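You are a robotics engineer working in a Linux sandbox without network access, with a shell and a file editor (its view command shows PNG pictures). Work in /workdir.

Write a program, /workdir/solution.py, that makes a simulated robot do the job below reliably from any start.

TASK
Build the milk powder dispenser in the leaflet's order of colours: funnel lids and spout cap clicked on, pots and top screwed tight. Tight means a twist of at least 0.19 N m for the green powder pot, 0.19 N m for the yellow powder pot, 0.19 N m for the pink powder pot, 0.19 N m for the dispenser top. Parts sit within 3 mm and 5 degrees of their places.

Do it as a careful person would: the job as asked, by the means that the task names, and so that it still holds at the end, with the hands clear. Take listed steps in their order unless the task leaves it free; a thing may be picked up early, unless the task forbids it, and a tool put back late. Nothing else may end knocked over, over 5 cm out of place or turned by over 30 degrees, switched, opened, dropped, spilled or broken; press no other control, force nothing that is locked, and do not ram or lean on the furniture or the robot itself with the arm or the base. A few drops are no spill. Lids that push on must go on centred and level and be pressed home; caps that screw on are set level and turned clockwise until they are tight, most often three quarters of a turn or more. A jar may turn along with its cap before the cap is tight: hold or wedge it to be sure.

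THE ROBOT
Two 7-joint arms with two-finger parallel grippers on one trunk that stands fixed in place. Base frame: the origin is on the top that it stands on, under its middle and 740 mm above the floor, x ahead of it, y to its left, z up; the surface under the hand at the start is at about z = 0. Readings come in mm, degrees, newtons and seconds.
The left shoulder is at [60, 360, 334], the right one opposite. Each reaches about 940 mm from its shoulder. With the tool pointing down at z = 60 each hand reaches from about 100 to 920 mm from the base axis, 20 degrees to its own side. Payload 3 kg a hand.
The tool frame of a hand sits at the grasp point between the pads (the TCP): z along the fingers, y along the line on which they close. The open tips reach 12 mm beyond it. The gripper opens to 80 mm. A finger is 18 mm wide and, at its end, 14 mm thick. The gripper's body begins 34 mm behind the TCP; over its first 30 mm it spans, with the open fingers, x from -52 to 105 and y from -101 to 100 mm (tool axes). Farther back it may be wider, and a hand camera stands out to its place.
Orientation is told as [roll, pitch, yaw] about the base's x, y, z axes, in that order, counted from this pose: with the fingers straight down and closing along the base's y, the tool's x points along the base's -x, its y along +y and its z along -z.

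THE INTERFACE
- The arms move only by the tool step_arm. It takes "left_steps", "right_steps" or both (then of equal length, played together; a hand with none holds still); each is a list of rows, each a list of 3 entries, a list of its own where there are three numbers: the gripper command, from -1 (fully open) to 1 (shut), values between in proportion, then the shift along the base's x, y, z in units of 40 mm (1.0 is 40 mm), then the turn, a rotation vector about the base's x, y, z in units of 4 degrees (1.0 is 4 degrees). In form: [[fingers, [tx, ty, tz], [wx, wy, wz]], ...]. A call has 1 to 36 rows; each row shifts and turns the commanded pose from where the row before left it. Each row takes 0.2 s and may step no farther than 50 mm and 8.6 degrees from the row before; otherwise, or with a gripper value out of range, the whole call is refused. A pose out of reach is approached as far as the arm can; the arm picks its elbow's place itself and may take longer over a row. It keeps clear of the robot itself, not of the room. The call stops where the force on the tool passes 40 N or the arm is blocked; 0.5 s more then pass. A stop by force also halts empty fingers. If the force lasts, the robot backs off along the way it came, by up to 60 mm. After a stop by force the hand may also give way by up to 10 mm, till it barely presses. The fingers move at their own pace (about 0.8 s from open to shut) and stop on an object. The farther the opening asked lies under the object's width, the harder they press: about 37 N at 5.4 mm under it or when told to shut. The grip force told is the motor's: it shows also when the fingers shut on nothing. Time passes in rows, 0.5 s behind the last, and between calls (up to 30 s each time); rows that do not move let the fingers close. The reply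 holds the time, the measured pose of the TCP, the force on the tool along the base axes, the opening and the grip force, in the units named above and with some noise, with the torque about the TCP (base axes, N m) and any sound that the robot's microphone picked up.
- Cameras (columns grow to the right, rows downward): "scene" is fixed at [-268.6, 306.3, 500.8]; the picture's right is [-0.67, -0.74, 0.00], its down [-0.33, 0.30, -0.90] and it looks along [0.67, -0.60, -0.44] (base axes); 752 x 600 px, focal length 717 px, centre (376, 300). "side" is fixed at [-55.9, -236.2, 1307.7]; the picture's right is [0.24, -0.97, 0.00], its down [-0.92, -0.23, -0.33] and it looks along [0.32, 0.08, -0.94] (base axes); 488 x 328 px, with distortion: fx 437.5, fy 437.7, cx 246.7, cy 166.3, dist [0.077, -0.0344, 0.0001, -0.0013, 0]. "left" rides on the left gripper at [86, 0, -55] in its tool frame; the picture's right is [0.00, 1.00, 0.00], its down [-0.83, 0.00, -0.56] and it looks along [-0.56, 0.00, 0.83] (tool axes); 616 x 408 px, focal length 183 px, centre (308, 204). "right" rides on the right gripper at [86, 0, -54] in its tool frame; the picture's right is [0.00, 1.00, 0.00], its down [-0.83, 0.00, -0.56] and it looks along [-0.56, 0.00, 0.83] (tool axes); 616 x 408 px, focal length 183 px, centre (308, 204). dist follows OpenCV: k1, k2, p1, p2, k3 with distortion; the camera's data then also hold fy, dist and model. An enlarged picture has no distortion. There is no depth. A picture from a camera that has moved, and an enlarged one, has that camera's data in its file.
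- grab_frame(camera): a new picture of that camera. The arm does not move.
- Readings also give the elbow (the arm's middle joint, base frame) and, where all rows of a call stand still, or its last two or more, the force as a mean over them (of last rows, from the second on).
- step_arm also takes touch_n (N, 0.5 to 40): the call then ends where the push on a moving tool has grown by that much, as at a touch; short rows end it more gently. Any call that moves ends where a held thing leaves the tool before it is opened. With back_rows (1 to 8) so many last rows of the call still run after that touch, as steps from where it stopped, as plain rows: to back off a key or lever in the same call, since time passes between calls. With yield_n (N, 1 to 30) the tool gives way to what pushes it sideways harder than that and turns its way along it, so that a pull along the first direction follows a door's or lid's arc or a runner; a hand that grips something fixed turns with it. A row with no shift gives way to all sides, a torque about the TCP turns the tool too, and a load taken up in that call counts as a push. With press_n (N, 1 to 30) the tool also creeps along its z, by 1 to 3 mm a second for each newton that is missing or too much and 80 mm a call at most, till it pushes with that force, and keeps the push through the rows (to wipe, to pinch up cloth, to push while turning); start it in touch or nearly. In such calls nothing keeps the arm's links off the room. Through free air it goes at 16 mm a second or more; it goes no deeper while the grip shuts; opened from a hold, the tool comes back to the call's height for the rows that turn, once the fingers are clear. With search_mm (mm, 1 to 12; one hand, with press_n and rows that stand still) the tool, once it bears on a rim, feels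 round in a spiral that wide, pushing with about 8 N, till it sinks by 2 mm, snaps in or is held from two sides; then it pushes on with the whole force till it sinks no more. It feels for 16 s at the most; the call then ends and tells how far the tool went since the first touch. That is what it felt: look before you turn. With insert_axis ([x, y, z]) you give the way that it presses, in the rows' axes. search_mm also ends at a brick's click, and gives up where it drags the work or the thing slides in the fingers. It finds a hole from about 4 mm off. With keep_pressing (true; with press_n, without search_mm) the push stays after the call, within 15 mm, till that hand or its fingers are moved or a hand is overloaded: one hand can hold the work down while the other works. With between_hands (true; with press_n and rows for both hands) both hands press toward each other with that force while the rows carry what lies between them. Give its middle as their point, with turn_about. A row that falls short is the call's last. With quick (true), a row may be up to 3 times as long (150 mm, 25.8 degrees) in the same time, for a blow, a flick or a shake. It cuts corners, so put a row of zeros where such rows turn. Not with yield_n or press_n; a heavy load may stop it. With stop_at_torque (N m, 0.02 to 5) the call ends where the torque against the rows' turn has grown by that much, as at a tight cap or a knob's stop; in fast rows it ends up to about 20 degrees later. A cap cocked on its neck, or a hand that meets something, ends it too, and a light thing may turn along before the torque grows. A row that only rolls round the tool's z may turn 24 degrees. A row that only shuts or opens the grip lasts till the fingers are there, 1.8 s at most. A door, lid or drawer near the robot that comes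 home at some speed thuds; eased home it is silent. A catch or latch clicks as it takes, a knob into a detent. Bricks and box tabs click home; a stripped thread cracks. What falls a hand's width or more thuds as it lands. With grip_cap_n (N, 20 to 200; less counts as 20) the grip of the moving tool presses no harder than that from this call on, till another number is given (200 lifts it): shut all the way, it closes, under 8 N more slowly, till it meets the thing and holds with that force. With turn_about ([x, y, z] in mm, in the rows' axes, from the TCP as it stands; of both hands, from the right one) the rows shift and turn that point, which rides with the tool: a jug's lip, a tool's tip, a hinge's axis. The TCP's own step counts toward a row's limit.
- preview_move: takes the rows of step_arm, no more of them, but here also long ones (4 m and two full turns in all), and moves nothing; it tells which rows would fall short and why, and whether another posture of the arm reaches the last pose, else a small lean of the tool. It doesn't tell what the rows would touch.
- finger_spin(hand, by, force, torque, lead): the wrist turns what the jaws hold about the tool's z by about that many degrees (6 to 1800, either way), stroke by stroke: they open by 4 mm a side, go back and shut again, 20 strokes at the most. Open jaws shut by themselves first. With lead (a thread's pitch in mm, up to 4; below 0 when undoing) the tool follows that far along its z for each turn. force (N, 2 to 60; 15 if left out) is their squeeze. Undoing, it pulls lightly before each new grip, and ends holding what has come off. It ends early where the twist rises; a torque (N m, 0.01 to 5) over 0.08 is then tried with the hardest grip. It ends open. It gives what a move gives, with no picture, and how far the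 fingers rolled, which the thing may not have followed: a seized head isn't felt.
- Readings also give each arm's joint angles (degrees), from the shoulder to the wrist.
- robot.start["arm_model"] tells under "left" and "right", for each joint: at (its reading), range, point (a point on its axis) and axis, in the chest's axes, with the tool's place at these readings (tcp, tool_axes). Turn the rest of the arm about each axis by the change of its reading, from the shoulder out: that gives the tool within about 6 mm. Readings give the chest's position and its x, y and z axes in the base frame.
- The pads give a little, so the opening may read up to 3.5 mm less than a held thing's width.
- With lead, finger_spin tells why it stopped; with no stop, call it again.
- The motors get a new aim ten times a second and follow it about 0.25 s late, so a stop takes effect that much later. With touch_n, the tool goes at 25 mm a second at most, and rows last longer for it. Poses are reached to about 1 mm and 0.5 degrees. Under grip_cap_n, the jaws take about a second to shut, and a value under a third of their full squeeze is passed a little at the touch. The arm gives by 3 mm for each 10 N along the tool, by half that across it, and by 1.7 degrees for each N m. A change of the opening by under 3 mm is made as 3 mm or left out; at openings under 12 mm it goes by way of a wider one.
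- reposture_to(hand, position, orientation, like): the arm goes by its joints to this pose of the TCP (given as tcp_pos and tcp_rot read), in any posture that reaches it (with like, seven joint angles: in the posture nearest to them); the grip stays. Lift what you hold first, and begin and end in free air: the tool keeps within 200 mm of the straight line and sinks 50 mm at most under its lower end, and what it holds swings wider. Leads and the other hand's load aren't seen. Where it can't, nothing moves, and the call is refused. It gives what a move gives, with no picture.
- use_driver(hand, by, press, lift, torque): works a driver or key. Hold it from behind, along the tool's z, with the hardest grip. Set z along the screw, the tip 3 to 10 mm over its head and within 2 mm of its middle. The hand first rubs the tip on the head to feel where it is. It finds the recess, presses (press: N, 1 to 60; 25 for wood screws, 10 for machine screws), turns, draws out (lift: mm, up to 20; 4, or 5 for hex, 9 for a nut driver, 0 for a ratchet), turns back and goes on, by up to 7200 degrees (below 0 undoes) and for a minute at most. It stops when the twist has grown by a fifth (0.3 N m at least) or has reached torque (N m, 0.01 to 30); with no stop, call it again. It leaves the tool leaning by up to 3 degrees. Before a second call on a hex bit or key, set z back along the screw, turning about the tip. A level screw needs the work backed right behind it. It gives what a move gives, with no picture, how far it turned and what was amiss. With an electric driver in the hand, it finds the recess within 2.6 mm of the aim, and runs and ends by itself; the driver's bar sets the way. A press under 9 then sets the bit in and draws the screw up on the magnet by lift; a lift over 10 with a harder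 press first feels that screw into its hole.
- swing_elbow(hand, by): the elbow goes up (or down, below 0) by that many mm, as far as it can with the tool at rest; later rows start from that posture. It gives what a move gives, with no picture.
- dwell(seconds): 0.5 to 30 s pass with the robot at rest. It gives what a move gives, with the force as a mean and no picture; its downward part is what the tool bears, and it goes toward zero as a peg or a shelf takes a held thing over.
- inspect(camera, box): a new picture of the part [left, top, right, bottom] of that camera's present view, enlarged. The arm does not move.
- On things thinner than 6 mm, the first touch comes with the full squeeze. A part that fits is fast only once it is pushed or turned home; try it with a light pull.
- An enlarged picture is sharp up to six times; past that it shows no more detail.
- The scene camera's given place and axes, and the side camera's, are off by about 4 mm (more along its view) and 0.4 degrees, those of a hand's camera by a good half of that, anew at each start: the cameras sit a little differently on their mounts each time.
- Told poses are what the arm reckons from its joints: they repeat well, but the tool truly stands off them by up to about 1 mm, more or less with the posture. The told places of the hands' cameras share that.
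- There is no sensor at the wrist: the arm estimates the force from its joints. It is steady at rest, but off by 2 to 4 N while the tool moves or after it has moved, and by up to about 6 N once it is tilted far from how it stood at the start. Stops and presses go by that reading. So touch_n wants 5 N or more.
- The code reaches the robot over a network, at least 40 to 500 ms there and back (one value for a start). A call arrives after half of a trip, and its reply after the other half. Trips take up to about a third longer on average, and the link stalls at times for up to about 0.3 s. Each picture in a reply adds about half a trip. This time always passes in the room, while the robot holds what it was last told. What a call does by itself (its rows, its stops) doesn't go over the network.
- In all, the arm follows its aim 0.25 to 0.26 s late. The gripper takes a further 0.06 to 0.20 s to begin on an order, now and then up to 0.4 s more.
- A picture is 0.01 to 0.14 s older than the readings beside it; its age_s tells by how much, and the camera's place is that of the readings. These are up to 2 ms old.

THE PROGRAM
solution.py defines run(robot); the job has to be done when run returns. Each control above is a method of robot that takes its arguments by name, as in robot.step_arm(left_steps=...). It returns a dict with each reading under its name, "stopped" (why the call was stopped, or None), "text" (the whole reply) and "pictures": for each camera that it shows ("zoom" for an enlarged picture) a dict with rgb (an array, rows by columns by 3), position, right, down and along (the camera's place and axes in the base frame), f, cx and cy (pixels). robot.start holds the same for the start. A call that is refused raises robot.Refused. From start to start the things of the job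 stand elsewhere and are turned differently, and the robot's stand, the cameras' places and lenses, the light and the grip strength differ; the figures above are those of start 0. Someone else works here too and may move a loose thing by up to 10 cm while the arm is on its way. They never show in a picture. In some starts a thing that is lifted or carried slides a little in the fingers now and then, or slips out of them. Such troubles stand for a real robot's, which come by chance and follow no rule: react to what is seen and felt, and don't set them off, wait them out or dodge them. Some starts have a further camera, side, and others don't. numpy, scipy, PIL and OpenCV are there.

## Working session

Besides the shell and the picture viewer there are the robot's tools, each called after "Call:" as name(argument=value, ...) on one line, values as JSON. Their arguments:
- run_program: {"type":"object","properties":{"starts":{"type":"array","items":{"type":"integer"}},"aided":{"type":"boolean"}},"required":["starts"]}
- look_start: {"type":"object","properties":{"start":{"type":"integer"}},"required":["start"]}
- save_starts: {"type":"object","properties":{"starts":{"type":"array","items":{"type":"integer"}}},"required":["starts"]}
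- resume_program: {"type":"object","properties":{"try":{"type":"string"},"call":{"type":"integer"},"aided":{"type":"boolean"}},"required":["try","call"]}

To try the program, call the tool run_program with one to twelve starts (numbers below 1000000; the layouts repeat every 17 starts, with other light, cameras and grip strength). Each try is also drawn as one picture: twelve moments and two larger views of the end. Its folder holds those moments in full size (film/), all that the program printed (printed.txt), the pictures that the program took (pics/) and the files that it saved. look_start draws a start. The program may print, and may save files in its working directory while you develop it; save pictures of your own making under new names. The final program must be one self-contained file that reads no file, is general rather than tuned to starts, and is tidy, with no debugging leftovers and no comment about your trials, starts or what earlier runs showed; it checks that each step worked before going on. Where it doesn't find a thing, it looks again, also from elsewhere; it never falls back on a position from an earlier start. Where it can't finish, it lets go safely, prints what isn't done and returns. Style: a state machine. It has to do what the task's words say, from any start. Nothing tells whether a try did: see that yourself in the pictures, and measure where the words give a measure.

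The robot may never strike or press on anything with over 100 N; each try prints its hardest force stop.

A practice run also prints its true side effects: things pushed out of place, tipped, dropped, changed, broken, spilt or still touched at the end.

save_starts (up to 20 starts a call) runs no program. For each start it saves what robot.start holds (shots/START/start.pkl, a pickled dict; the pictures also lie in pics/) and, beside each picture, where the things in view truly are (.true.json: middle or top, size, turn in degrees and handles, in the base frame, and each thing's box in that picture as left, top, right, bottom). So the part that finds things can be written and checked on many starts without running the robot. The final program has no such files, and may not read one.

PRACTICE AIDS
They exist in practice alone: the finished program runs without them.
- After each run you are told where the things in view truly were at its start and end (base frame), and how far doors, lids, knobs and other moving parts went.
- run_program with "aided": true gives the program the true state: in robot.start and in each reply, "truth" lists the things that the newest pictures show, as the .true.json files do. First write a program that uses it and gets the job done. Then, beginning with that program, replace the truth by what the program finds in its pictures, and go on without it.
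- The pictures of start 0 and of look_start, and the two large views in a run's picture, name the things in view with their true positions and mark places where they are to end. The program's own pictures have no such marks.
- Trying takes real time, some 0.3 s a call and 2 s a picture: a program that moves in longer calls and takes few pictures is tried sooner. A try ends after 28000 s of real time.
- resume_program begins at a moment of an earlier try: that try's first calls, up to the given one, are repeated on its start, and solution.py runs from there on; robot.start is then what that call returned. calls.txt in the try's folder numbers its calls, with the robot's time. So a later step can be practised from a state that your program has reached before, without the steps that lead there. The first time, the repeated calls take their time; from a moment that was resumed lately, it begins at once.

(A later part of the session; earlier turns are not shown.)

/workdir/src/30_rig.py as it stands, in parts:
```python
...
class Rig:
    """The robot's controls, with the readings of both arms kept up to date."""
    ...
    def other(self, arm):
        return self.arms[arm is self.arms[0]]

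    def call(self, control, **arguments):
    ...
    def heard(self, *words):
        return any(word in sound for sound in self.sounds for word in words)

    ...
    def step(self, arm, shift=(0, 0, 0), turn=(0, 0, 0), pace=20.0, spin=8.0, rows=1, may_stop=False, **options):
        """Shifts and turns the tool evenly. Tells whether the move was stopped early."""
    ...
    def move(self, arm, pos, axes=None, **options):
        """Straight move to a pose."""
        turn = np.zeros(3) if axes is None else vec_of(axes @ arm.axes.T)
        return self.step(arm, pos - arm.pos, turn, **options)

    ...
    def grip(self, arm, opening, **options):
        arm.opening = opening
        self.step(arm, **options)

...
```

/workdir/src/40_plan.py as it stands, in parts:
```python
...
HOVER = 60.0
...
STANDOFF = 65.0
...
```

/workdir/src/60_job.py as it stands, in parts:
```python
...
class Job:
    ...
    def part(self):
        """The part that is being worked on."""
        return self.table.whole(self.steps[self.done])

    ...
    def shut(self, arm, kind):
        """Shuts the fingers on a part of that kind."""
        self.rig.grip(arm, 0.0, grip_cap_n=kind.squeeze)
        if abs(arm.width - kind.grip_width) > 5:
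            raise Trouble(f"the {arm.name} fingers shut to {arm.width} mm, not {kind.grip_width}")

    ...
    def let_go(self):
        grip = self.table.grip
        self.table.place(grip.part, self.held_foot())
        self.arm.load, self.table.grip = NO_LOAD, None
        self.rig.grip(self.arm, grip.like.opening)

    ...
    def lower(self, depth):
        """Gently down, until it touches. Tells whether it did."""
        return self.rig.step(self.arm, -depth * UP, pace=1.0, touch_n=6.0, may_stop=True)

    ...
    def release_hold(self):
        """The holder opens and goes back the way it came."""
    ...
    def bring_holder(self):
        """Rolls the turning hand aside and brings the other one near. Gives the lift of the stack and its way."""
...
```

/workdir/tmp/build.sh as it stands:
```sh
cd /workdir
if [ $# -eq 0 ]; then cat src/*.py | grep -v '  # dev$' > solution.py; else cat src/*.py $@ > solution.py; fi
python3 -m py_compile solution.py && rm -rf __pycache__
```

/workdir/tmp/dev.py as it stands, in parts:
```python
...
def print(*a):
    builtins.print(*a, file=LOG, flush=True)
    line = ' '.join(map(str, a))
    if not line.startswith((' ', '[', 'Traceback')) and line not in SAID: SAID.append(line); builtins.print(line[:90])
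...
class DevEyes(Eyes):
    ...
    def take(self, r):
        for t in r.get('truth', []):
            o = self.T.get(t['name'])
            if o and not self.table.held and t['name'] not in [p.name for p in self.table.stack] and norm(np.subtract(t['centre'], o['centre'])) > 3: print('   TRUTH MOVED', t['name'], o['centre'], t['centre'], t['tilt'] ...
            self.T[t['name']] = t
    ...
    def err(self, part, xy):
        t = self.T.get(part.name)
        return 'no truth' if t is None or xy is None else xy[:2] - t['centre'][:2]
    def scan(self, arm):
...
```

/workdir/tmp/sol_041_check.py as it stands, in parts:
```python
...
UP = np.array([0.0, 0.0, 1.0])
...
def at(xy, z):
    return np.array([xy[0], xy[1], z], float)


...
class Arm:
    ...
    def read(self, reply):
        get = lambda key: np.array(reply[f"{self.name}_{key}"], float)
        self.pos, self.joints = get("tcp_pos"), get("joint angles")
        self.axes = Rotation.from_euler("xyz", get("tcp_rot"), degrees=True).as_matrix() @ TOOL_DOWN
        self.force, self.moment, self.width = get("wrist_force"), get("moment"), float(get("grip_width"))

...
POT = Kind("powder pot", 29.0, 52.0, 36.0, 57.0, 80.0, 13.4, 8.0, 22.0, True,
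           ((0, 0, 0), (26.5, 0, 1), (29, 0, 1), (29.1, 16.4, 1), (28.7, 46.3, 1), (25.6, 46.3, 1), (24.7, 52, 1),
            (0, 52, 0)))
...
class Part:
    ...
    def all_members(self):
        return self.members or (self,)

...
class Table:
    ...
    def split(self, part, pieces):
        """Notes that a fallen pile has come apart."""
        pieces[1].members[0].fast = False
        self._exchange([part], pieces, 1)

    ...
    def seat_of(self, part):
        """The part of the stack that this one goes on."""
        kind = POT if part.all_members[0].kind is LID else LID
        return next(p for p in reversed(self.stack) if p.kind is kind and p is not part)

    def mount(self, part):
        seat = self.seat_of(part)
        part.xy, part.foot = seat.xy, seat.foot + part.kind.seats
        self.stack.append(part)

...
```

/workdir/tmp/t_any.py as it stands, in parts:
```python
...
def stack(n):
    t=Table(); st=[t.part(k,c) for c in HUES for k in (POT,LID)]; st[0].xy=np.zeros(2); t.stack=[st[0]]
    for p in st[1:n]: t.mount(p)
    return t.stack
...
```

```bash
cd /workdir && grep -v "cand #" runs/048_start124/log.txt | cut -c1-200 | head -90; ls runs | tail -3
```

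```text
[5] calibrate None right score 13 lean -0 [142. 113.  96.] spot None
  scan #1 right yelpot [ 2. -1.] yellid [1. 1.]
  measure #2 yellow powder pot right err [ 0.4  -1.05] z -2.5 q 0.72 tilt 0
  measure #3 yellow powder pot right err [-2.19 -1.62] z -2.1 q 0.70 tilt 0
  measure #4 yellow powder pot right err [-1.61  0.28] z -3.0 q 0.69 tilt 0
  calibrate right [141.16 112.56  -1.06  -0.9   -2.55] [-0.17 -0.29  0.    0.46  0.12 -0.41 -0.29  0.17  0.41]
[17] calibrate None left score 20 lean -0 [401. -87.  96.] spot None
  scan #5 left pinpot [-1.  2.] spocap [1. 3.]
  measure #9 pink powder pot left err [-0.82  0.04] z -3.8 q 0.62 tilt 0
  measure #10 pink powder pot left err [0.15 0.28] z -3.5 q 0.62 tilt 0
  measure #11 pink powder pot left err [ 0.57 -0.21] z -3.5 q 0.61 tilt 0
  calibrate left [400.91 -87.17  -0.16   0.61  -3.59] [ 0.12 -0.05  0.19 -0.07  0.17 -0.06 -0.05 -0.12 -0.13]
[27] go_empty green powder pot left score 17 lean -0 [ 375. -322.  150.] spot [280. -20.]
  scan #12 left
  measure #15 green powder pot left err [ 0.29 -0.28] z 0.4 q 0.65 tilt 0
  in_hand #16 green powder pot [ 0.28 -0.07  0.52  0.43] q 0.65 fresh true [0.22 0.2  0.  ] 0 w 57.3
[38] put_down green powder pot left score 13 lean -0 [280. -20. 150.] spot [280. -20.]
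  in_hand #17 green powder pot [ 0.02  0.05 -0.05  0.17] q 0.63  true [-0.14  0.13 -0.4 ] 1 w 57.3
put_down: the stack has come apart
[46] search green powder pot right score 20 lean -0 [ 400. -330.  480.] spot [280. -20.]
  scan #18 right
[52] search green powder pot left score 14 lean -0 [350.  90. 480.] spot [280. -20.]
  scan #20 left pilpot [278. -21.]
[55] search green powder pot left score 21 lean -0 [350.  90. 480.] spot [280. -20.]
  scan #22 left blupot [-2.  2.]
[61] go_empty blue powder pot right score 12 lean -0 [ 372. -320.   96.] spot [ 380. -160.]
  scan #24 right grelid [-1.  0.] distop [-1. -0.] blupot [-1. -0.]
  measure #25 blue powder pot right err [-1.87  0.15] z -0.7 q 0.66 tilt 0
  in_hand #26 blue powder pot [-0.45  0.15 -0.21  0.26] q 0.66 fresh true [-0.57  0.38 -0.  ] 0 w 56.6
[79] put_down blue powder pot right score 7 lean -0 [ 380. -160.   96.] spot [ 380. -160.]
  in_hand #27 blue powder pot [-0.16  0.02  0.04 -0.15] q 0.63  true [-0.42  0.3  -0.7 ] 0 w 56.6
[85] go_empty pile up to the green powder pot right score 21 lean -0 [277. -21. 104.] spot None
  scan #28 right yellid [-1.  0.] pinpot [0. 0.] spocap [-1.  0.]
    lies #30 pile up to the green powder pot 2 [278. -21.  30.] -> [279. -19.  30.] rise 0 up [ 0. -0.  1.] q 0.65 c 0 s 1.00 true [280. -20.  12.] tilt 0 [280. -20.  34.] up [0. 0. 1.]
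  measure #31 pile up to the green powder pot right err no truth z 0.9 q 0.64 tilt None
  in_hand #32 pile up to the green powder pot [-0.86  0.28  0.13  0.26] q 0.65 fresh true None None w 57.3
[96] carry pile up to the green powder pot right score 19 lean -0 [ 405. -116.  128.] spot None
  in_hand #33 pile up to the green powder pot [ 0.38 -0.19 -0.48 -0.06] q 0.64  true None None w 57.3
  measure #34 blue powder pot right err [-0.07  0.26] z -0.2 q 0.60 tilt 0
  landed pile up to the green powder pot 47.52
click: 'pile up to the green powder pot'
Traceback (most recent call last):
  File "solution.py", line 1760, in run
    state = state()
  File "solution.py", line 2175, in click
    self.eyes.note("pressed", part, self.held_foot()[2] - self.table.seat_of(part).foot, self.rig.sounds)  # dev
    ~~~~~~~~~~~~~~^^^^^^^^^^^^^^^^^^^^^^^^^^^^^^^^^^^^^^^^^^^^^^^^^^^^^^^^^^^^^^^^^^^^^^^^^^^^^^^^^^^^^^^
  File "solution.py", line 2391, in note
    seat = self.table.seat_of(part); x, b, c = self.T[part.name], self.T[seat.name], self.T[self.table.stack[0].name]
                                               ~~~~~~^^^^^^^^^^^
KeyError: 'pile up to the green powder pot'

[111] carry pile up to the green powder pot right score 18 lean -0 [ 353. -116.  129.] spot None
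  in_hand #35 pile up to the green powder pot [ 0.11 -0.12  0.09  0.26] q 0.62  true None None w 57.3
  measure #36 blue powder pot right err [-0.69  0.13] z -1.5 q 0.56 tilt 0
  landed pile up to the green powder pot 47.32
click: 'pile up to the green powder pot'
Traceback (most recent call last):
  File "solution.py", line 1760, in run
    state = state()
  File "solution.py", line 2175, in click
    self.eyes.note("pressed", part, self.held_foot()[2] - self.table.seat_of(part).foot, self.rig.sounds)  # dev
    ~~~~~~~~~~~~~~^^^^^^^^^^^^^^^^^^^^^^^^^^^^^^^^^^^^^^^^^^^^^^^^^^^^^^^^^^^^^^^^^^^^^^^^^^^^^^^^^^^^^^^
  File "solution.py", line 2391, in note
    seat = self.table.seat_of(part); x, b, c = self.T[part.name], self.T[seat.name], self.T[self.table.stack[0].name]
                                               ~~~~~~^^^^^^^^^^^
KeyError: 'pile up to the green powder pot'

[126] carry pile up to the green powder pot right score 19 lean -0 [ 352. -117.  130.] spot None
  in_hand #37 pile up to the green powder pot [ 0.28 -0.15  0.35 -0.18] q 0.61  true None None w 57.3
  measure #38 blue powder pot right err [-0.06 -0.05] z -1.0 q 0.56 tilt 0
  landed pile up to the green powder pot 47.12
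click: 'pile up to the green powder pot'
Traceback (most recent call last):
  File "solution.py", line 1760, in run
    state = state()
  File "solution.py", line 2175, in click
    self.eyes.note("pressed", part, self.held_foot()[2] - self.table.seat_of(part).foot, self.rig.sounds)  # dev
    ~~~~~~~~~~~~~~^^^^^^^^^^^^^^^^^^^^^^^^^^^^^^^^^^^^^^^^^^^^^^^^^^^^^^^^^^^^^^^^^^^^^^^^^^^^^^^^^^^^^^^
  File "solution.py", line 2391, in note
    seat = self.table.seat_of(part); x, b, c = self.T[part.name], self.T[seat.name], self.T[self.table.stack[0].name]
                                               ~~~~~~^^^^^^^^^^^
KeyError: 'pile up to the green powder pot'

[140] carry pile up to the green powder pot right score 19 lean -0 [ 352. -118.  129.] spot None
  in_hand #39 pile up to the green powder pot [ 0.33  0.01  0.14 -0.43] q 0.61  true None None w 57.3
  measure #40 blue powder pot right err [-0.52  0.29] z -1.1 q 0.56 tilt 0
  landed pile up to the green powder pot 47.02
click: 'pile up to the green powder pot'
Traceback (most recent call last):
045_start124
046_start124
048_start124
```

```bash
cd /workdir && grep -n "heard\|landed" runs/048_start124/log.txt | cut -c1-160 | head -30; python3 - <<'E'
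import re
s=open('/workdir/tmp/dev.py').read()
s=s.replace("x, b, c = self.T[part.name], self.T[seat.name], self.T[self.table.stack[0].name]","x, b, c = (self.T[p.all_members[0].name] for p in (part, seat, self.table.stack[0]))")
s=s.replace("t = self.T.get(part.name)\n","t = self.T.get(part.all_members[0].name)\n")
open('/workdir/tmp/dev.py','w').write(s)
E
sed -n 335,352p runs/048_start124/calls.txt | awk '{printf "%s:%s:%s ", $1,$2,substr($4,1,4)}'; head -2 runs/048_start124/calls.txt
```

```text
53:  landed pile up to the green powder pot 47.52
69:  landed pile up to the green powder pot 47.32
85:  landed pile up to the green powder pot 47.12
101:  landed pile up to the green powder pot 47.02
117:  landed pile up to the green powder pot 47.12
133:  landed pile up to the green powder pot 46.92
149:  landed pile up to the green powder pot 47.57
165:  landed pile up to the green powder pot 47.57
181:  landed pile up to the green powder pot 47.27
197:  landed pile up to the green powder pot 47.37
213:  landed pile up to the green powder pot 46.87
229:  landed pile up to the green powder pot 46.57
245:  landed pile up to the green powder pot 47.1
261:  landed pile up to the green powder pot 47.0
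277:  landed pile up to the green powder pot 46.5
293:  landed pile up to the green powder pot 46.4
335:548.3:insp 336:548.5:insp 337:549.1:insp 338:550.3:step 339:552.5:step 340:554.3:step 341:554.4:insp 342:556.4:step 343:558.6:step 344:559.7:repo 345:559.9:insp 346:560.3:insp 347:562.1:step 348:563.0:step 349:563.8:step 350:564.6:step 351:567.5:step 352:569.8:step 1 1.8 s step_arm
2 3.7 s step_arm
```

```bash
cd /workdir && cat > tmp/e21.py <<'E'

def run(robot):
    rig = Rig(robot); arm, holder = rig.arms; arm.opening = 0.0
    np.set_printoptions(precision=1, suppress=True, linewidth=200)
    def truth(tag):
        r = rig.call('grab_frame', camera='scene'); T = {t['name']: t for t in r.get('truth', [])}
        print(tag, *[f"{np.round(T[n]['centre'])} t{T[n]['tilt']}" for n in ('blue powder pot', 'blue funnel lid', 'green powder pot') if n in T], 'F', arm.force, arm.pos, arm.width, rig.sounds); rig.sounds.clear()
    truth('start')
    for f in (8, 14, 20, 26, 30):
        s = rig.step(arm, rows=8, press_n=f, may_stop=True); truth(f'press {f} {s}')
    for k in range(3):
        s = rig.step(arm, -0.8 * UP, rows=3, may_stop=True); truth(f'deeper {s}')
    rig.step(arm, rows=5, press_n=2.0); rig.grip(arm, 80.0); truth('open')
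    rig.step(arm, 32 * UP); rig.grip(arm, 36.0); rig.step(arm, -12 * UP, pace=1.0, touch_n=6.0, may_stop=True); truth('on rim')
    for f in (14, 22, 30):
        s = rig.step(arm, rows=8, press_n=f, may_stop=True); truth(f'press {f} {s}')
    for k in range(3):
        s = rig.step(arm, -0.8 * UP, rows=3, may_stop=True); truth(f'deeper {s}')
E
sh tmp/build.sh tmp/e21.py
```

```text
(no output)
```

Call:
resume_program(try="048_start124", call=351, aided=true)

```text
start 124: the program ran to its end; ended at 602 s after 36 calls; force stops 2, the hardest at 42 N; side effects: pd pot green is still touched; picture: runs/049_start124/film.png
truly, at the start (base frame, mm): blue powder pot middle [283.0, -322.0, 26.0], turned 49.0 degrees; blue funnel lid middle [167.0, -243.0, 12.0], turned 141.0 degrees; green powder pot middle [627.0, -363.0, 26.0], turned -107.0 degrees; green funnel lid middle [419.0, -248.0, 12.0], turned 138.0 degrees; yellow powder pot middle [142.0, 113.0, 26.0], turned -106.0 degrees; yellow funnel lid middle [169.0, -23.0, 12.0], turned 89.0 degrees; pink powder pot middle [401.0, -87.0, 26.0], turned -154.0 degrees; pink funnel lid middle [580.0, -263.0, 12.0], turned -61.0 degrees; spout cap middle [273.0, -108.0, 6.0], turned -106.0 degrees; dispenser top middle [321.0, -209.0, 14.0], turned -58.0 degrees; dispenser leaflet middle [493.0, 57.0, 133.0], turned -42.0 degrees
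truly, at the end (base frame, mm): blue powder pot middle [381.0, -161.0, 26.0], turned 95.0 degrees; blue funnel lid middle [382.0, -160.0, 58.0], turned -108.0 degrees; green powder pot middle [382.0, -160.0, 80.0], turned -48.0 degrees; green funnel lid middle [419.0, -248.0, 12.0], turned 138.0 degrees; yellow powder pot middle [142.0, 113.0, 26.0], turned -106.0 degrees; yellow funnel lid middle [169.0, -23.0, 12.0], turned 89.0 degrees; pink powder pot middle [401.0, -87.0, 26.0], turned -154.0 degrees; pink funnel lid middle [580.0, -263.0, 12.0], turned -61.0 degrees; spout cap middle [273.0, -108.0, 6.0], turned -106.0 degrees; dispenser top middle [321.0, -209.0, 14.0], turned -58.0 degrees; dispenser leaflet middle [493.0, 57.0, 133.0], turned -42.0 degrees
start [ 379. -162.   26.] t0 [ 379. -162.   59.] t0 [ 379. -162.   81.] t0 F [-0.8 -0.2  0.9] [ 379.2 -160.8   91.8] 57.3 []
press 8 False [ 379. -162.   26.] t0 [ 379. -161.   59.] t0 [ 379. -161.   81.] t0 F [-3.1 -1.6  9.7] [ 379.4 -160.3   91.6] 57.3 []
press 14 False [ 379. -162.   26.] t0 [ 379. -161.   59.] t0 [ 379. -161.   81.] t0 F [-2.   0.2 10.6] [ 379.6 -160.6   91.5] 57.3 []
press 20 False [ 379. -162.   26.] t0 [ 380. -161.   58.] t0 [ 380. -161.   80.] t0 F [-5.2 -2.5 23.6] [ 380.  -160.4   90.2] 57.3 []
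press 26 False [ 379. -161.   26.] t0 [ 380. -161.   58.] t0 [ 380. -161.   80.] t0 F [-6.4 -2.5 28.7] [ 380.3 -160.2   90.2] 57.3 []
press 30 False [ 380. -161.   26.] t0 [ 380. -161.   58.] t0 [ 380. -161.   80.] t0 F [-7.1 -3.4 32.8] [ 380.5 -160.    90.1] 57.3 []
deeper False [ 380. -161.   26.] t0 [ 380. -161.   58.] t0 [ 380. -161.   80.] t0 F [-4.  -3.5 31.9] [ 380.5 -160.    90.1] 57.3 []
deeper True [ 380. -161.   26.] t0 [ 381. -161.   59.] t0 [ 381. -161.   81.] t0 F [-2.4 -0.1  5.1] [ 380.8 -160.2   91.5] 57.3 []
deeper False [ 380. -161.   26.] t0 [ 381. -161.   59.] t0 [ 381. -161.   81.] t0 F [-4.7 -1.5 10.8] [ 381.  -160.    91.4] 57.3 []
open [ 380. -161.   26.] t0 [ 381. -161.   59.] t0 [ 381. -161.   81.] t0 F [-0.6  0.1 -0.5] [ 380.7 -160.1   91.6] 80.0 []
on rim [ 380. -161.   26.] t0 [ 380. -161.   59.] t0 [ 380. -161.   81.] t0 F [-1.3  0.   0.2] [ 380.6 -159.7  119.4] 36.3 []
press 14 False [ 380. -161.   26.] t0 [ 381. -161.   59.] t0 [ 381. -161.   81.] t0 F [-4.3 -1.3 13.3] [ 381.7 -159.4  119.2] 36.3 []
press 22 False [ 380. -161.   26.] t0 [ 381. -161.   58.] t1 [ 381. -160.   81.] t1 F [-3.9 -2.3 22. ] [ 382.  -158.3  118.7] 36.3 []
press 30 True [ 381. -161.   26.] t0 [ 381. -161.   58.] t0 [ 381. -161.   80.] t0 F [-0.9  0.3  1.1] [ 381.7 -158.6  118.4] 36.3 []
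deeper False [ 381. -161.   26.] t0 [ 382. -160.   58.] t0 [ 382. -160.   80.] t0 F [-2.2 -0.4  5.5] [ 382.3 -158.3  118.4] 36.3 []
deeper False [ 381. -161.   26.] t1 [ 382. -160.   58.] t1 [ 382. -160.   80.] t1 F [-2.8 -0.9 10. ] [ 383.1 -158.2  118.2] 36.3 []
deeper False [ 381. -161.   26.] t1 [ 382. -160.   58.] t1 [ 382. -160.   80.] t1 F [-3.1 -2.  14.9] [ 383.2 -157.8  118.2] 36.3 []
```

```bash
cd /workdir && cat > tmp/e21.py <<'E'

def run(robot):
    rig = Rig(robot); arm, holder = rig.arms; arm.opening = 0.0
    np.set_printoptions(precision=1, suppress=True, linewidth=200)
    def truth(tag):
        r = rig.call('grab_frame', camera='scene'); T = {t['name']: t for t in r.get('truth', [])}
        print(tag, *[f"{np.round(T[n]['centre'])} t{T[n]['tilt']}" for n in ('blue powder pot', 'blue funnel lid', 'green powder pot') if n in T], 'F', arm.force, arm.pos, arm.width, rig.sounds); rig.sounds.clear()
    def ease(): rig.step(arm, rows=5, press_n=2.0)
    rig.step(arm, rows=5, press_n=14.0); s = rig.step(arm, rows=25, press_n=28.0, may_stop=True); truth(f'long {s}')
    s = rig.step(arm, turn=-40 * UP, press_n=26.0, may_stop=True); truth(f'turn {s}'); ease(); truth('eased')
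    r = rig.call('step_arm', right_steps=[[1, [0,0,0], [0,0,0]]] * 10, press_n=30.0, search_mm=3.0); print([l for l in r['text'].split('\n') if not l.startswith(('left', 'right_', 'time', 'chest'))]); truth('search'); ease(); truth('eased')
    rig.grip(arm, 80.0); rig.step(arm, (80 - arm.pos[2]) * UP); rig.grip(arm, 0.0, grip_cap_n=20.0); truth('soft grip')
    for f in (14, 28): s = rig.step(arm, rows=8, press_n=f, may_stop=True); truth(f'press {f} {s}')
    ease(); truth('eased')
E
sh tmp/build.sh tmp/e21.py
```

```text
(no output)
```

Call:
resume_program(try="048_start124", call=351, aided=true)

```text
start 124: the program ran to its end; ended at 609 s after 21 calls; force stops 0; side effects: pd pot green is still touched; picture: runs/050_start124/film.png
truly, at the start (base frame, mm): blue powder pot middle [283.0, -322.0, 26.0], turned 49.0 degrees; blue funnel lid middle [167.0, -243.0, 12.0], turned 141.0 degrees; green powder pot middle [627.0, -363.0, 26.0], turned -107.0 degrees; green funnel lid middle [419.0, -248.0, 12.0], turned 138.0 degrees; yellow powder pot middle [142.0, 113.0, 26.0], turned -106.0 degrees; yellow funnel lid middle [169.0, -23.0, 12.0], turned 89.0 degrees; pink powder pot middle [401.0, -87.0, 26.0], turned -154.0 degrees; pink funnel lid middle [580.0, -263.0, 12.0], turned -61.0 degrees; spout cap middle [273.0, -108.0, 6.0], turned -106.0 degrees; dispenser top middle [321.0, -209.0, 14.0], turned -58.0 degrees; dispenser leaflet middle [493.0, 57.0, 133.0], turned -42.0 degrees
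truly, at the end (base frame, mm): blue powder pot middle [379.0, -159.0, 26.0], turned 55.0 degrees; blue funnel lid middle [379.0, -160.0, 58.0], turned -144.0 degrees; green powder pot middle [379.0, -160.0, 80.0], turned -86.0 degrees; green funnel lid middle [419.0, -248.0, 12.0], turned 138.0 degrees; yellow powder pot middle [142.0, 113.0, 26.0], turned -106.0 degrees; yellow funnel lid middle [169.0, -23.0, 12.0], turned 89.0 degrees; pink powder pot middle [401.0, -87.0, 26.0], turned -154.0 degrees; pink funnel lid middle [580.0, -263.0, 12.0], turned -61.0 degrees; spout cap middle [273.0, -108.0, 6.0], turned -106.0 degrees; dispenser top middle [321.0, -209.0, 14.0], turned -58.0 degrees; dispenser leaflet middle [493.0, 57.0, 133.0], turned -42.0 degrees
long False [ 380. -161.   26.] t0 [ 380. -161.   58.] t0 [ 380. -161.   80.] t0 F [-5.5 -1.8 24. ] [ 380.3 -160.1   90.3] 57.3 []
turn False [ 381. -159.   26.] t0 [ 382. -159.   58.] t0 [ 382. -159.   80.] t0 F [-1.4  0.3 25.9] [ 382.  -158.9   90.2] 57.3 []
eased [ 378. -161.   26.] t0 [ 378. -161.   60.] t0 [ 378. -161.   82.] t0 F [-0.3 -0.1  0.2] [ 379.  -161.    92.1] 57.3 []
["right joints allow a turn about the tool's z of: [100.0, -270.0]", 'the right tool went since the first touch: [1.5, 2.1, 0.1]', 'stops so far: 10, the hardest at 49 N']
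search [ 380. -159.   26.] t0 [ 380. -159.   59.] t0 [ 380. -159.   81.] t0 F [-3.6 -1.1  6.2] [ 381.1 -158.2   91.2] 57.3 []
eased [ 380. -159.   26.] t0 [ 380. -159.   59.] t0 [ 380. -159.   81.] t0 F [-1.3 -0.6  0.6] [ 381.2 -158.3   91.4] 57.3 []
soft grip [ 380. -159.   26.] t0 [ 380. -159.   59.] t0 [ 380. -159.   81.] t0 F [-0.4  0.2  0.2] [ 380.9 -158.5   79.7] 57.3 []
press 14 False [ 380. -159.   26.] t0 [ 380. -159.   59.] t0 [ 381. -159.   81.] t1 F [-3.  -0.6 13.1] [ 381.6 -158.1   79.2] 57.3 []
press 28 False [ 380. -159.   26.] t0 [ 380. -159.   58.] t0 [ 380. -159.   80.] t0 F [-2.9 -1.9 27.5] [ 382.3 -158.2   73.5] 57.3 []
eased [ 379. -159.   26.] t0 [ 379. -160.   58.] t0 [ 379. -160.   80.] t0 F [-1.8 -0.8  3.4] [ 381.3 -159.    73.7] 57.3 []
```

```bash
cd /workdir && cat > tmp/e21.py <<'E'

def run(robot):
    rig = Rig(robot); arm, holder = rig.arms; arm.opening = 0.0
    np.set_printoptions(precision=1, suppress=True, linewidth=200)
    def truth(tag):
        r = rig.call('grab_frame', camera='scene'); T = {t['name']: t for t in r.get('truth', [])}
        print(tag, *[f"{np.round(T[n]['centre'])} t{T[n]['tilt']} y{T[n]['yaw']:.0f}" for n in ('blue powder pot', 'blue funnel lid', 'green powder pot') if n in T], 'F', arm.force, arm.pos, arm.width, rig.sounds); rig.sounds.clear()
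    def ease(): rig.step(arm, rows=5, press_n=2.0)
    def press(tag):
        for f in (14, 28): s = rig.step(arm, rows=8, press_n=f, may_stop=True)
        truth(f'{tag} press {s}'); ease(); truth('   eased')
    truth('start')
    for k in range(5):
        rig.step(arm, rows=5, press_n=14.0); s = rig.step(arm, turn=90 * UP, press_n=26.0 if k == 0 else 8.0, may_stop=True); ease()
        rig.grip(arm, 80.0); rig.step(arm, turn=-90 * UP, spin=20.0); rig.grip(arm, 0.0); press(f'undone {k}')
    here = arm.pos
    rig.step(arm, 70 * UP); rig.step(arm, (-120, 0, 0)); rig.step(arm, (40 - arm.pos[2]) * UP); rig.step(arm, -12 * UP, pace=1.0, touch_n=6.0, may_stop=True); rig.grip(arm, 80.0)
    rig.step(arm, 80 * UP); rig.move(arm, at(here, 116)); rig.grip(arm, 44.0); rig.move(arm, at(here, 77.5), pace=5.0, touch_n=8.0, may_stop=True); rig.grip(arm, 0.0, grip_cap_n=24.0); truth('lid gripped'); press('lid alone')
E
sh tmp/build.sh tmp/e21.py
```

```text
(no output)
```

Call:
resume_program(try="048_start124", call=351, aided=true)

```text
start 124: the program ran to its end; ended at 677 s after 72 calls; force stops 3, the hardest at 44 N; side effects: pd pot blue is still touched; picture: runs/051_start124/film.png
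truly, at the start (base frame, mm): blue powder pot middle [283.0, -322.0, 26.0], turned 49.0 degrees; blue funnel lid middle [167.0, -243.0, 12.0], turned 141.0 degrees; green powder pot middle [627.0, -363.0, 26.0], turned -107.0 degrees; green funnel lid middle [419.0, -248.0, 12.0], turned 138.0 degrees; yellow powder pot middle [142.0, 113.0, 26.0], turned -106.0 degrees; yellow funnel lid middle [169.0, -23.0, 12.0], turned 89.0 degrees; pink powder pot middle [401.0, -87.0, 26.0], turned -154.0 degrees; pink funnel lid middle [580.0, -263.0, 12.0], turned -61.0 degrees; spout cap middle [273.0, -108.0, 6.0], turned -106.0 degrees; dispenser top middle [321.0, -209.0, 14.0], turned -58.0 degrees; dispenser leaflet middle [493.0, 57.0, 133.0], turned -42.0 degrees
truly, at the end (base frame, mm): blue powder pot middle [383.0, -157.0, 26.0], turned -165.0 degrees; blue funnel lid middle [262.0, -157.0, 12.0], turned -66.0 degrees; green powder pot middle [262.0, -157.0, 34.0], turned -5.0 degrees; green funnel lid middle [419.0, -248.0, 12.0], turned 138.0 degrees; yellow powder pot middle [142.0, 113.0, 26.0], turned -106.0 degrees; yellow funnel lid middle [169.0, -23.0, 12.0], turned 89.0 degrees; pink powder pot middle [401.0, -87.0, 26.0], turned -154.0 degrees; pink funnel lid middle [580.0, -263.0, 12.0], turned -61.0 degrees; spout cap middle [273.0, -108.0, 6.0], turned -106.0 degrees; dispenser top middle [321.0, -209.0, 14.0], turned -58.0 degrees; dispenser leaflet middle [493.0, 57.0, 133.0], turned -42.0 degrees
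start [ 379. -162.   26.] t0 y95 [ 379. -162.   59.] t0 y-108 [ 379. -162.   81.] t0 y-48 F [-0.8 -0.2  0.9] [ 379.2 -160.8   91.8] 57.3 []
undone 0 press False [ 381. -158.   26.] t0 y129 [ 382. -158.   58.] t0 y-67 [ 382. -158.   80.] t0 y-5 F [-3.5 -2.  25.3] [ 381.9 -157.7   91. ] 57.3 []
   eased [ 380. -159.   26.] t0 y129 [ 380. -159.   59.] t0 y-67 [ 381. -159.   81.] t0 y-5 F [-1.1  0.4  1.8] [ 380.8 -158.8   92. ] 57.3 []
undone 1 press True [ 383. -157.   26.] t0 y131 [ 383. -157.   59.] t0 y23 [ 384. -157.   81.] t0 y85 F [-1.   0.9  4.6] [ 382.7 -157.1   91.4] 57.3 []
   eased [ 383. -157.   26.] t0 y131 [ 384. -157.   59.] t0 y23 [ 384. -157.   81.] t0 y85 F [-1.3  0.1  5.3] [ 382.9 -157.5   91.3] 57.3 []
undone 2 press False [ 384. -157.   26.] t0 y133 [ 384. -157.   58.] t0 y113 [ 385. -157.   80.] t0 y175 F [-5.9 -4.2 28.1] [ 383.9 -156.6   89.7] 57.3 []
   eased [ 383. -158.   26.] t0 y133 [ 383. -158.   59.] t0 y113 [ 383. -158.   81.] t0 y175 F [-1.1  0.8  0.4] [ 382.3 -157.9   91.3] 57.3 []
undone 3 press False [ 383. -157.   26.] t0 y-167 [ 384. -157.   58.] t0 y-156 [ 384. -157.   80.] t0 y-95 F [-5.4 -3.9 27.1] [ 383.7 -156.7   89.3] 56.9 []
   eased [ 383. -157.   26.] t0 y-166 [ 383. -157.   59.] t0 y-156 [ 383. -157.   81.] t0 y-95 F [-0.3  0.1 -0.5] [ 382.9 -157.5   90.8] 56.9 []
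undone 4 press False [ 384. -157.   26.] t0 y-164 [ 384. -157.   58.] t0 y-66 [ 384. -157.   80.] t0 y-5 F [-4.7 -3.8 28.7] [ 384.2 -156.7   89. ] 56.9 []
   eased [ 382. -157.   26.] t0 y-165 [ 383. -157.   59.] t0 y-66 [ 383. -157.   82.] t1 y-5 F [-1.2 -0.5 -0.4] [ 383.  -157.1   90.7] 56.9 []
lid gripped [ 382. -157.   26.] t0 y-165 [ 262. -157.   12.] t0 y-66 [ 262. -157.   34.] t0 y-5 F [-1.2 -0.7 -0.9] [ 383.2 -157.    77.3] 0.0 []
lid alone press False [ 383. -156.   26.] t0 y-165 [ 262. -157.   12.] t0 y-66 [ 262. -157.   34.] t0 y-5 F [-6.4  0.9 28.7] [ 382.9 -156.4   35. ] 0.0 []
   eased [ 383. -157.   26.] t0 y-165 [ 262. -157.   12.] t0 y-66 [ 262. -157.   34.] t0 y-5 F [-1.6 -0.6  2.8] [ 382.9 -156.6   35.1] 0.0 []
```

```bash
cd /workdir && cat > tmp/e24.py <<'E'

class TestJob(Job):
    def truth(self, tag, *parts):
        r = self.rig.call('grab_frame', camera='scene'); T = {t['name']: t for t in r.get('truth', [])}
        print(tag, *[f"{np.round(T[p.name]['centre'])} t{T[p.name]['tilt']}" for p in parts if p.name in T], 'F', self.arm.force.round(), self.rig.sounds); self.rig.sounds.clear()
    def click(self):
        arm, part, rig = self.arm, self.part, self.rig
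        if self.done == 1:
            self.table.mount(part); part.fast = True; self.let_go(); return self.withdraw
        if self.done != 5: return super().click()
        seat = self.table.seat_of(part)
        for f in (10, 14, 18, 22, 26, 30):
            rig.step(arm, rows=6, press_n=f, may_stop=True); self.truth(f'fresh {f}', seat, part)
        self.ease(); self.table.mount(part); self.let_go()
        holder = rig.other(arm); lift, way = self.bring_holder(); self.take(part)
        pos = at(part.xy, part.foot - 24)
        for back in (STANDOFF, 0.0):
            self.retreat.append(holder.joints); rig.move(holder, pos - back * way.axes[:, 2], way.axes, pace=10.0)
        self.shut(holder, POT); rig.grip(arm, 0.0, grip_cap_n=40.0)
        for k in range(12):
            rig.step(arm, 1.5 * UP, rows=3, may_stop=True)
            if rig.heard('pop'): break
        self.truth('pulled', seat, part); rig.step(arm, 15 * UP); self.release_hold(); self.lower(45.0)
        rig.grip(arm, 44.0); rig.move(arm, at(arm.pos, part.foot + 31.5)); rig.grip(arm, 0.0, grip_cap_n=24.0)
        for f in (10, 14, 18, 22, 26, 30):
            rig.step(arm, rows=6, press_n=f, may_stop=True); self.truth(f'again {f}', seat, part)
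        self.ease(); self.truth('eased', seat, part); self.let_go(); rig.step(arm, HOVER * UP)
    def screw(self):
        if self.done == 2:
            for f in (10, 14, 18, 22, 26, 30):
                self.rig.step(self.arm, rows=6, press_n=f, may_stop=True); self.truth(f'through {f}', *self.table.stack)
            self.ease()
        return super().screw()
Job = TestJob
E
sh tmp/build.sh tmp/dev.py tmp/e24.py
```

```text
(no output)
```

Call:
run_program(starts=[9], aided=true)

```text
start 9: the program ran to its end; ended at 580 s after 341 calls; force stops 0; side effects: none; picture: runs/052_start9/film.png
truly, at the start (base frame, mm): blue powder pot middle [426.0, -110.0, 26.0], turned 44.0 degrees; blue funnel lid middle [317.0, -129.0, 12.0], turned 158.0 degrees; green powder pot middle [591.0, -356.0, 26.0], turned 73.0 degrees; green funnel lid middle [311.0, -287.0, 12.0], turned 21.0 degrees; yellow powder pot middle [154.0, 135.0, 26.0], turned 165.0 degrees; yellow funnel lid middle [163.0, -12.0, 12.0], turned 88.0 degrees; pink powder pot middle [438.0, -487.0, 26.0], turned -62.0 degrees; pink funnel lid middle [488.0, -193.0, 12.0], turned 165.0 degrees; spout cap middle [101.0, -87.0, 6.0], turned 130.0 degrees; dispenser top middle [167.0, -282.0, 14.0], turned -134.0 degrees; dispenser leaflet middle [521.0, 71.0, 133.0], turned -40.0 degrees
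truly, at the end (base frame, mm): blue powder pot middle [429.0, -110.0, 26.0], turned -63.0 degrees; blue funnel lid middle [430.0, -110.0, 59.0], turned -9.0 degrees; green powder pot middle [430.0, -110.0, 81.0], turned -138.0 degrees; green funnel lid middle [430.0, -110.0, 113.0], turned 79.0 degrees; yellow powder pot middle [430.0, -110.0, 136.0], turned -50.0 degrees; yellow funnel lid middle [430.0, -110.0, 168.0], turned 89.0 degrees; pink powder pot middle [438.0, -487.0, 26.0], turned -62.0 degrees; pink funnel lid middle [488.0, -193.0, 12.0], turned 165.0 degrees; spout cap middle [101.0, -87.0, 6.0], turned 130.0 degrees; dispenser top middle [167.0, -282.0, 14.0], turned -134.0 degrees; dispenser leaflet middle [521.0, 71.0, 133.0], turned -40.0 degrees
through 10 [ 427. -108.   26.] t0 [ 427. -108.   59.] t0 [ 427. -108.   86.] t0 F [-0. -1.
through 14 [ 427. -108.   26.] t0 [ 427. -108.   59.] t0 [ 427. -108.   86.] t0 F [-2. -2.
through 18 [ 427. -108.   26.] t0 [ 427. -108.   59.] t0 [ 427. -108.   86.] t0 F [-2. -2.
through 22 [ 427. -108.   26.] t0 [ 427. -108.   58.] t0 [ 427. -108.   85.] t0 F [-4. -3.
through 26 [ 427. -108.   26.] t0 [ 427. -108.   58.] t0 [ 427. -108.   85.] t0 F [-6. -5.
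through 30 [ 427. -108.   26.] t0 [ 428. -107.   58.] t0 [ 428. -107.   85.] t0 F [-6. -4.
fresh 10 [ 427. -107.  135.] t0 [ 428. -107.  168.] t0 F [ 0. -2.  9.] []
fresh 14 [ 427. -108.  135.] t0 [ 428. -107.  168.] t0 F [ 1. -2. 14.] []
fresh 18 [ 428. -108.  135.] t0 [ 428. -108.  168.] t0 F [ 2. -0. 18.] []
fresh 22 [ 428. -108.  134.] t1 [ 428. -108.  166.] t1 F [-2.  2. 22.] ['heard: snap']
fresh 26 [ 428. -108.  134.] t0 [ 428. -108.  166.] t1 F [-0.  2. 24.] []
fresh 30 [ 428. -109.  134.] t1 [ 429. -109.  166.] t1 F [-1.  3. 29.] []
pulled [ 428. -108.  135.] t0 [ 428. -108.  167.] t0 F [ 2. -1. -1.] []
again 10 [ 429. -109.  135.] t0 [ 429. -109.  167.] t0 F [0. 0. 9.] []
again 14 [ 429. -110.  135.] t1 [ 429. -110.  167.] t1 F [ 0. -0. 15.] []
again 18 [ 429. -111.  134.] t1 [ 429. -111.  166.] t1 F [ 1.  0. 20.] []
again 22 [ 429. -110.  134.] t1 [ 430. -111.  166.] t1 F [-1.  3. 22.] []
again 26 [ 430. -110.  134.] t1 [ 430. -111.  166.] t1 F [-1.  3. 26.] []
again 30 [ 430. -111.  134.] t1 [ 430. -111.  166.] t1 F [-0.  3. 29.] []
eased [ 428. -109.  134.] t1 [ 428. -109.  166.] t1 F [ 2. -1.  2.] []
Not done: yellow funnel lid, pink powder pot, pink funnel lid, spout cap, dispenser top
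```

```bash
cd /workdir && grep -v "cand #" runs/052_start9/log.txt | awk '/through 10/{f=1} f' | cut -c1-170 | head -64
```

```text
through 10 [ 427. -108.   26.] t0 [ 427. -108.   59.] t0 [ 427. -108.   86.] t0 F [-0. -1. 10.] []
through 14 [ 427. -108.   26.] t0 [ 427. -108.   59.] t0 [ 427. -108.   86.] t0 F [-2. -2. 15.] []
through 18 [ 427. -108.   26.] t0 [ 427. -108.   59.] t0 [ 427. -108.   86.] t0 F [-2. -2. 16.] []
through 22 [ 427. -108.   26.] t0 [ 427. -108.   58.] t0 [ 427. -108.   85.] t0 F [-4. -3. 21.] []
through 26 [ 427. -108.   26.] t0 [ 427. -108.   58.] t0 [ 427. -108.   85.] t0 F [-6. -5. 26.] []
through 30 [ 427. -108.   26.] t0 [ 428. -107.   58.] t0 [ 428. -107.   85.] t0 F [-6. -4. 30.] []
  stroke green powder pot 1.9 []
  stroke green powder pot 2.4 []
  stroke green powder pot 6.2 []
  hold 45.0 101.0 12.64 [  66.22   12.37    9.79  158.8  -134.04   85.22 -187.92]
  in_hand #45 green powder pot [ 0.48 -1.7  -0.36  0.11] q 0.54 fresh true [-0.52 -1.98  0.02] 0 w 57.5
  in_hand #46 green powder pot [ 0.23 -0.09  0.05 -0.24] q 0.51  true [-0.25 -1.79 -0.48] 0 w 57.5
      twist 0.56
  twisted green powder pot 52.9 [ 3.7 -5.4 -0.6] [ 0.7  1.8 -2.3] [] true z 8.0 rel 230.0 base [426.0, -108.0, 26.0] 0
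  measure #47 green powder pot right err [-0.17 -0.94] z 0.6 q 0.62 tilt 0
[159] go_empty green funnel lid left score 16 lean -0 spot None
  scan #48 left grelid [ 1. -1.] pinlid [1. 1.] distop [ 1. -2.]
  measure #49 green funnel lid left err [ 1.29 -0.84] z 0.2 q 0.61 tilt 0
  in_hand #50 green funnel lid [ 0.24 -0.49 -0.45  0.3 ] q 0.56 fresh true [0.83 0.07 0.  ] 0 w 18.8
[171] carry green funnel lid left score 19 lean -0 spot None
  in_hand #51 green funnel lid [ 0.11  0.21  0.05 -0.33] q 0.62  true [-0.12 -0.24 -0.  ] 0 w 18.8
  measure #52 green powder pot left err [-0.38 -0.4 ] z -0.3 q 0.64 tilt 0
  landed green funnel lid 48.5
   call 180 step_arm ['heard: snap']
  pressed green funnel lid 47.001871650947166 ['heard: snap'] true z 46.0 rel 231.0 base [427.0, -109.0, 26.0] 0
  measure #53 green funnel lid left err [ 0.18 -0.33] z 1.4 q 0.64 tilt 0
   TRUTH MOVED yellow powder pot [154.0, 135.0, 26.0] [163.0, 128.0, 26.0] 0
[191] go_empty yellow powder pot right score 19 lean -0 spot None
   TRUTH MOVED yellow powder pot [163.0, 128.0, 26.0] [200.0, 101.0, 26.0] 0
   TRUTH MOVED yellow powder pot [200.0, 101.0, 26.0] [204.0, 98.0, 26.0] 0
  scan #54 right yelpot [0. 1.]
[194] go_empty yellow powder pot right score 23 lean -0 spot None
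  scan #56 right yelpot [0. 0.] yellid [ 1. -0.] spocap [1. 0.]
  measure #57 yellow powder pot right err [0.07 0.09] z -0.3 q 0.67 tilt 0
  in_hand #58 yellow powder pot [ 0.43 -0.33 -0.04  0.23] q 0.67 fresh true [ 0.09  0.11 -0.  ] 0 w 57.3
[204] carry yellow powder pot right score 18 lean -0 spot None
  in_hand #59 yellow powder pot [ 0.04  0.13 -0.12  0.21] q 0.63  true [0.12 0.47 0.3 ] 0 w 57.3
  measure #60 green funnel lid right err [ 0.72 -0.03] z 0.9 q 0.64 tilt 0
  landed yellow powder pot 14.7
  stroke yellow powder pot 2.6 []
  stroke yellow powder pot 2.3 []
  stroke yellow powder pot 4.6 []
  hold 45.0 47.0 10.96 [  63.74   14.77    6.91  153.85 -139.17   82.41 -188.82]
  in_hand #61 yellow powder pot [ 0.18 -0.58 -0.22  0.38] q 0.58 fresh true [-0.34 -0.96 -0.  ] 0 w 57.5
  in_hand #62 yellow powder pot [-0.45 -0.16  0.54 -0.25] q 0.57  true [-1.05 -0.48 -0.1 ] 0 w 57.5
      twist 0.28
      twist 0.31
      twist 0.66
  twisted yellow powder pot 57.1 [ 5.4 -5.9  1.1] [-1.4  0.6 -2.7] [] true z 8.0 rel 231.0 base [427.0, -108.0, 26.0] 0
  measure #63 yellow powder pot right err [0.18 0.05] z 1.4 q 0.64 tilt 0
[262] go_empty yellow funnel lid left score 19 lean -0 spot None
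  scan #64 left yellid [ 1. -2.] spocap [ 1. -1.]
  measure #65 yellow funnel lid left err [ 0.07 -0.79] z -0.4 q 0.73 tilt 0
  in_hand #66 yellow funnel lid [0.42 0.04 0.03 0.24] q 0.68 fresh true [ 0.58 -0.64  0.  ] 0 w 18.8
[274] carry yellow funnel lid left score 19 lean -0 spot None
  in_hand #67 yellow funnel lid [ 0.17 -0.06 -0.19  0.17] q 0.67  true [0.54 0.26 0.1 ] 0 w 18.8
  measure #68 yellow powder pot left err [0.89 0.65] z 0.7 q 0.68 tilt 0
  landed yellow funnel lid 49.2
fresh 10 [ 427. -107.  135.] t0 [ 428. -107.  168.] t0 F [ 0. -2.  9.] []
fresh 14 [ 427. -108.  135.] t0 [ 428. -107.  168.] t0 F [ 1. -2. 14.] []
fresh 18 [ 428. -108.  135.] t0 [ 428. -108.  168.] t0 F [ 2. -0. 18.] []
   call 287 step_arm ['heard: snap']
fresh 22 [ 428. -108.  134.] t1 [ 428. -108.  166.] t1 F [-2.  2. 22.] ['heard: snap']
fresh 26 [ 428. -108.  134.] t0 [ 428. -108.  166.] t1 F [-0.  2. 24.] []
```

```bash
cd /workdir && sh tmp/build.sh && awk 'length>125' solution.py; grep -c "" solution.py
```

```text
2317
```

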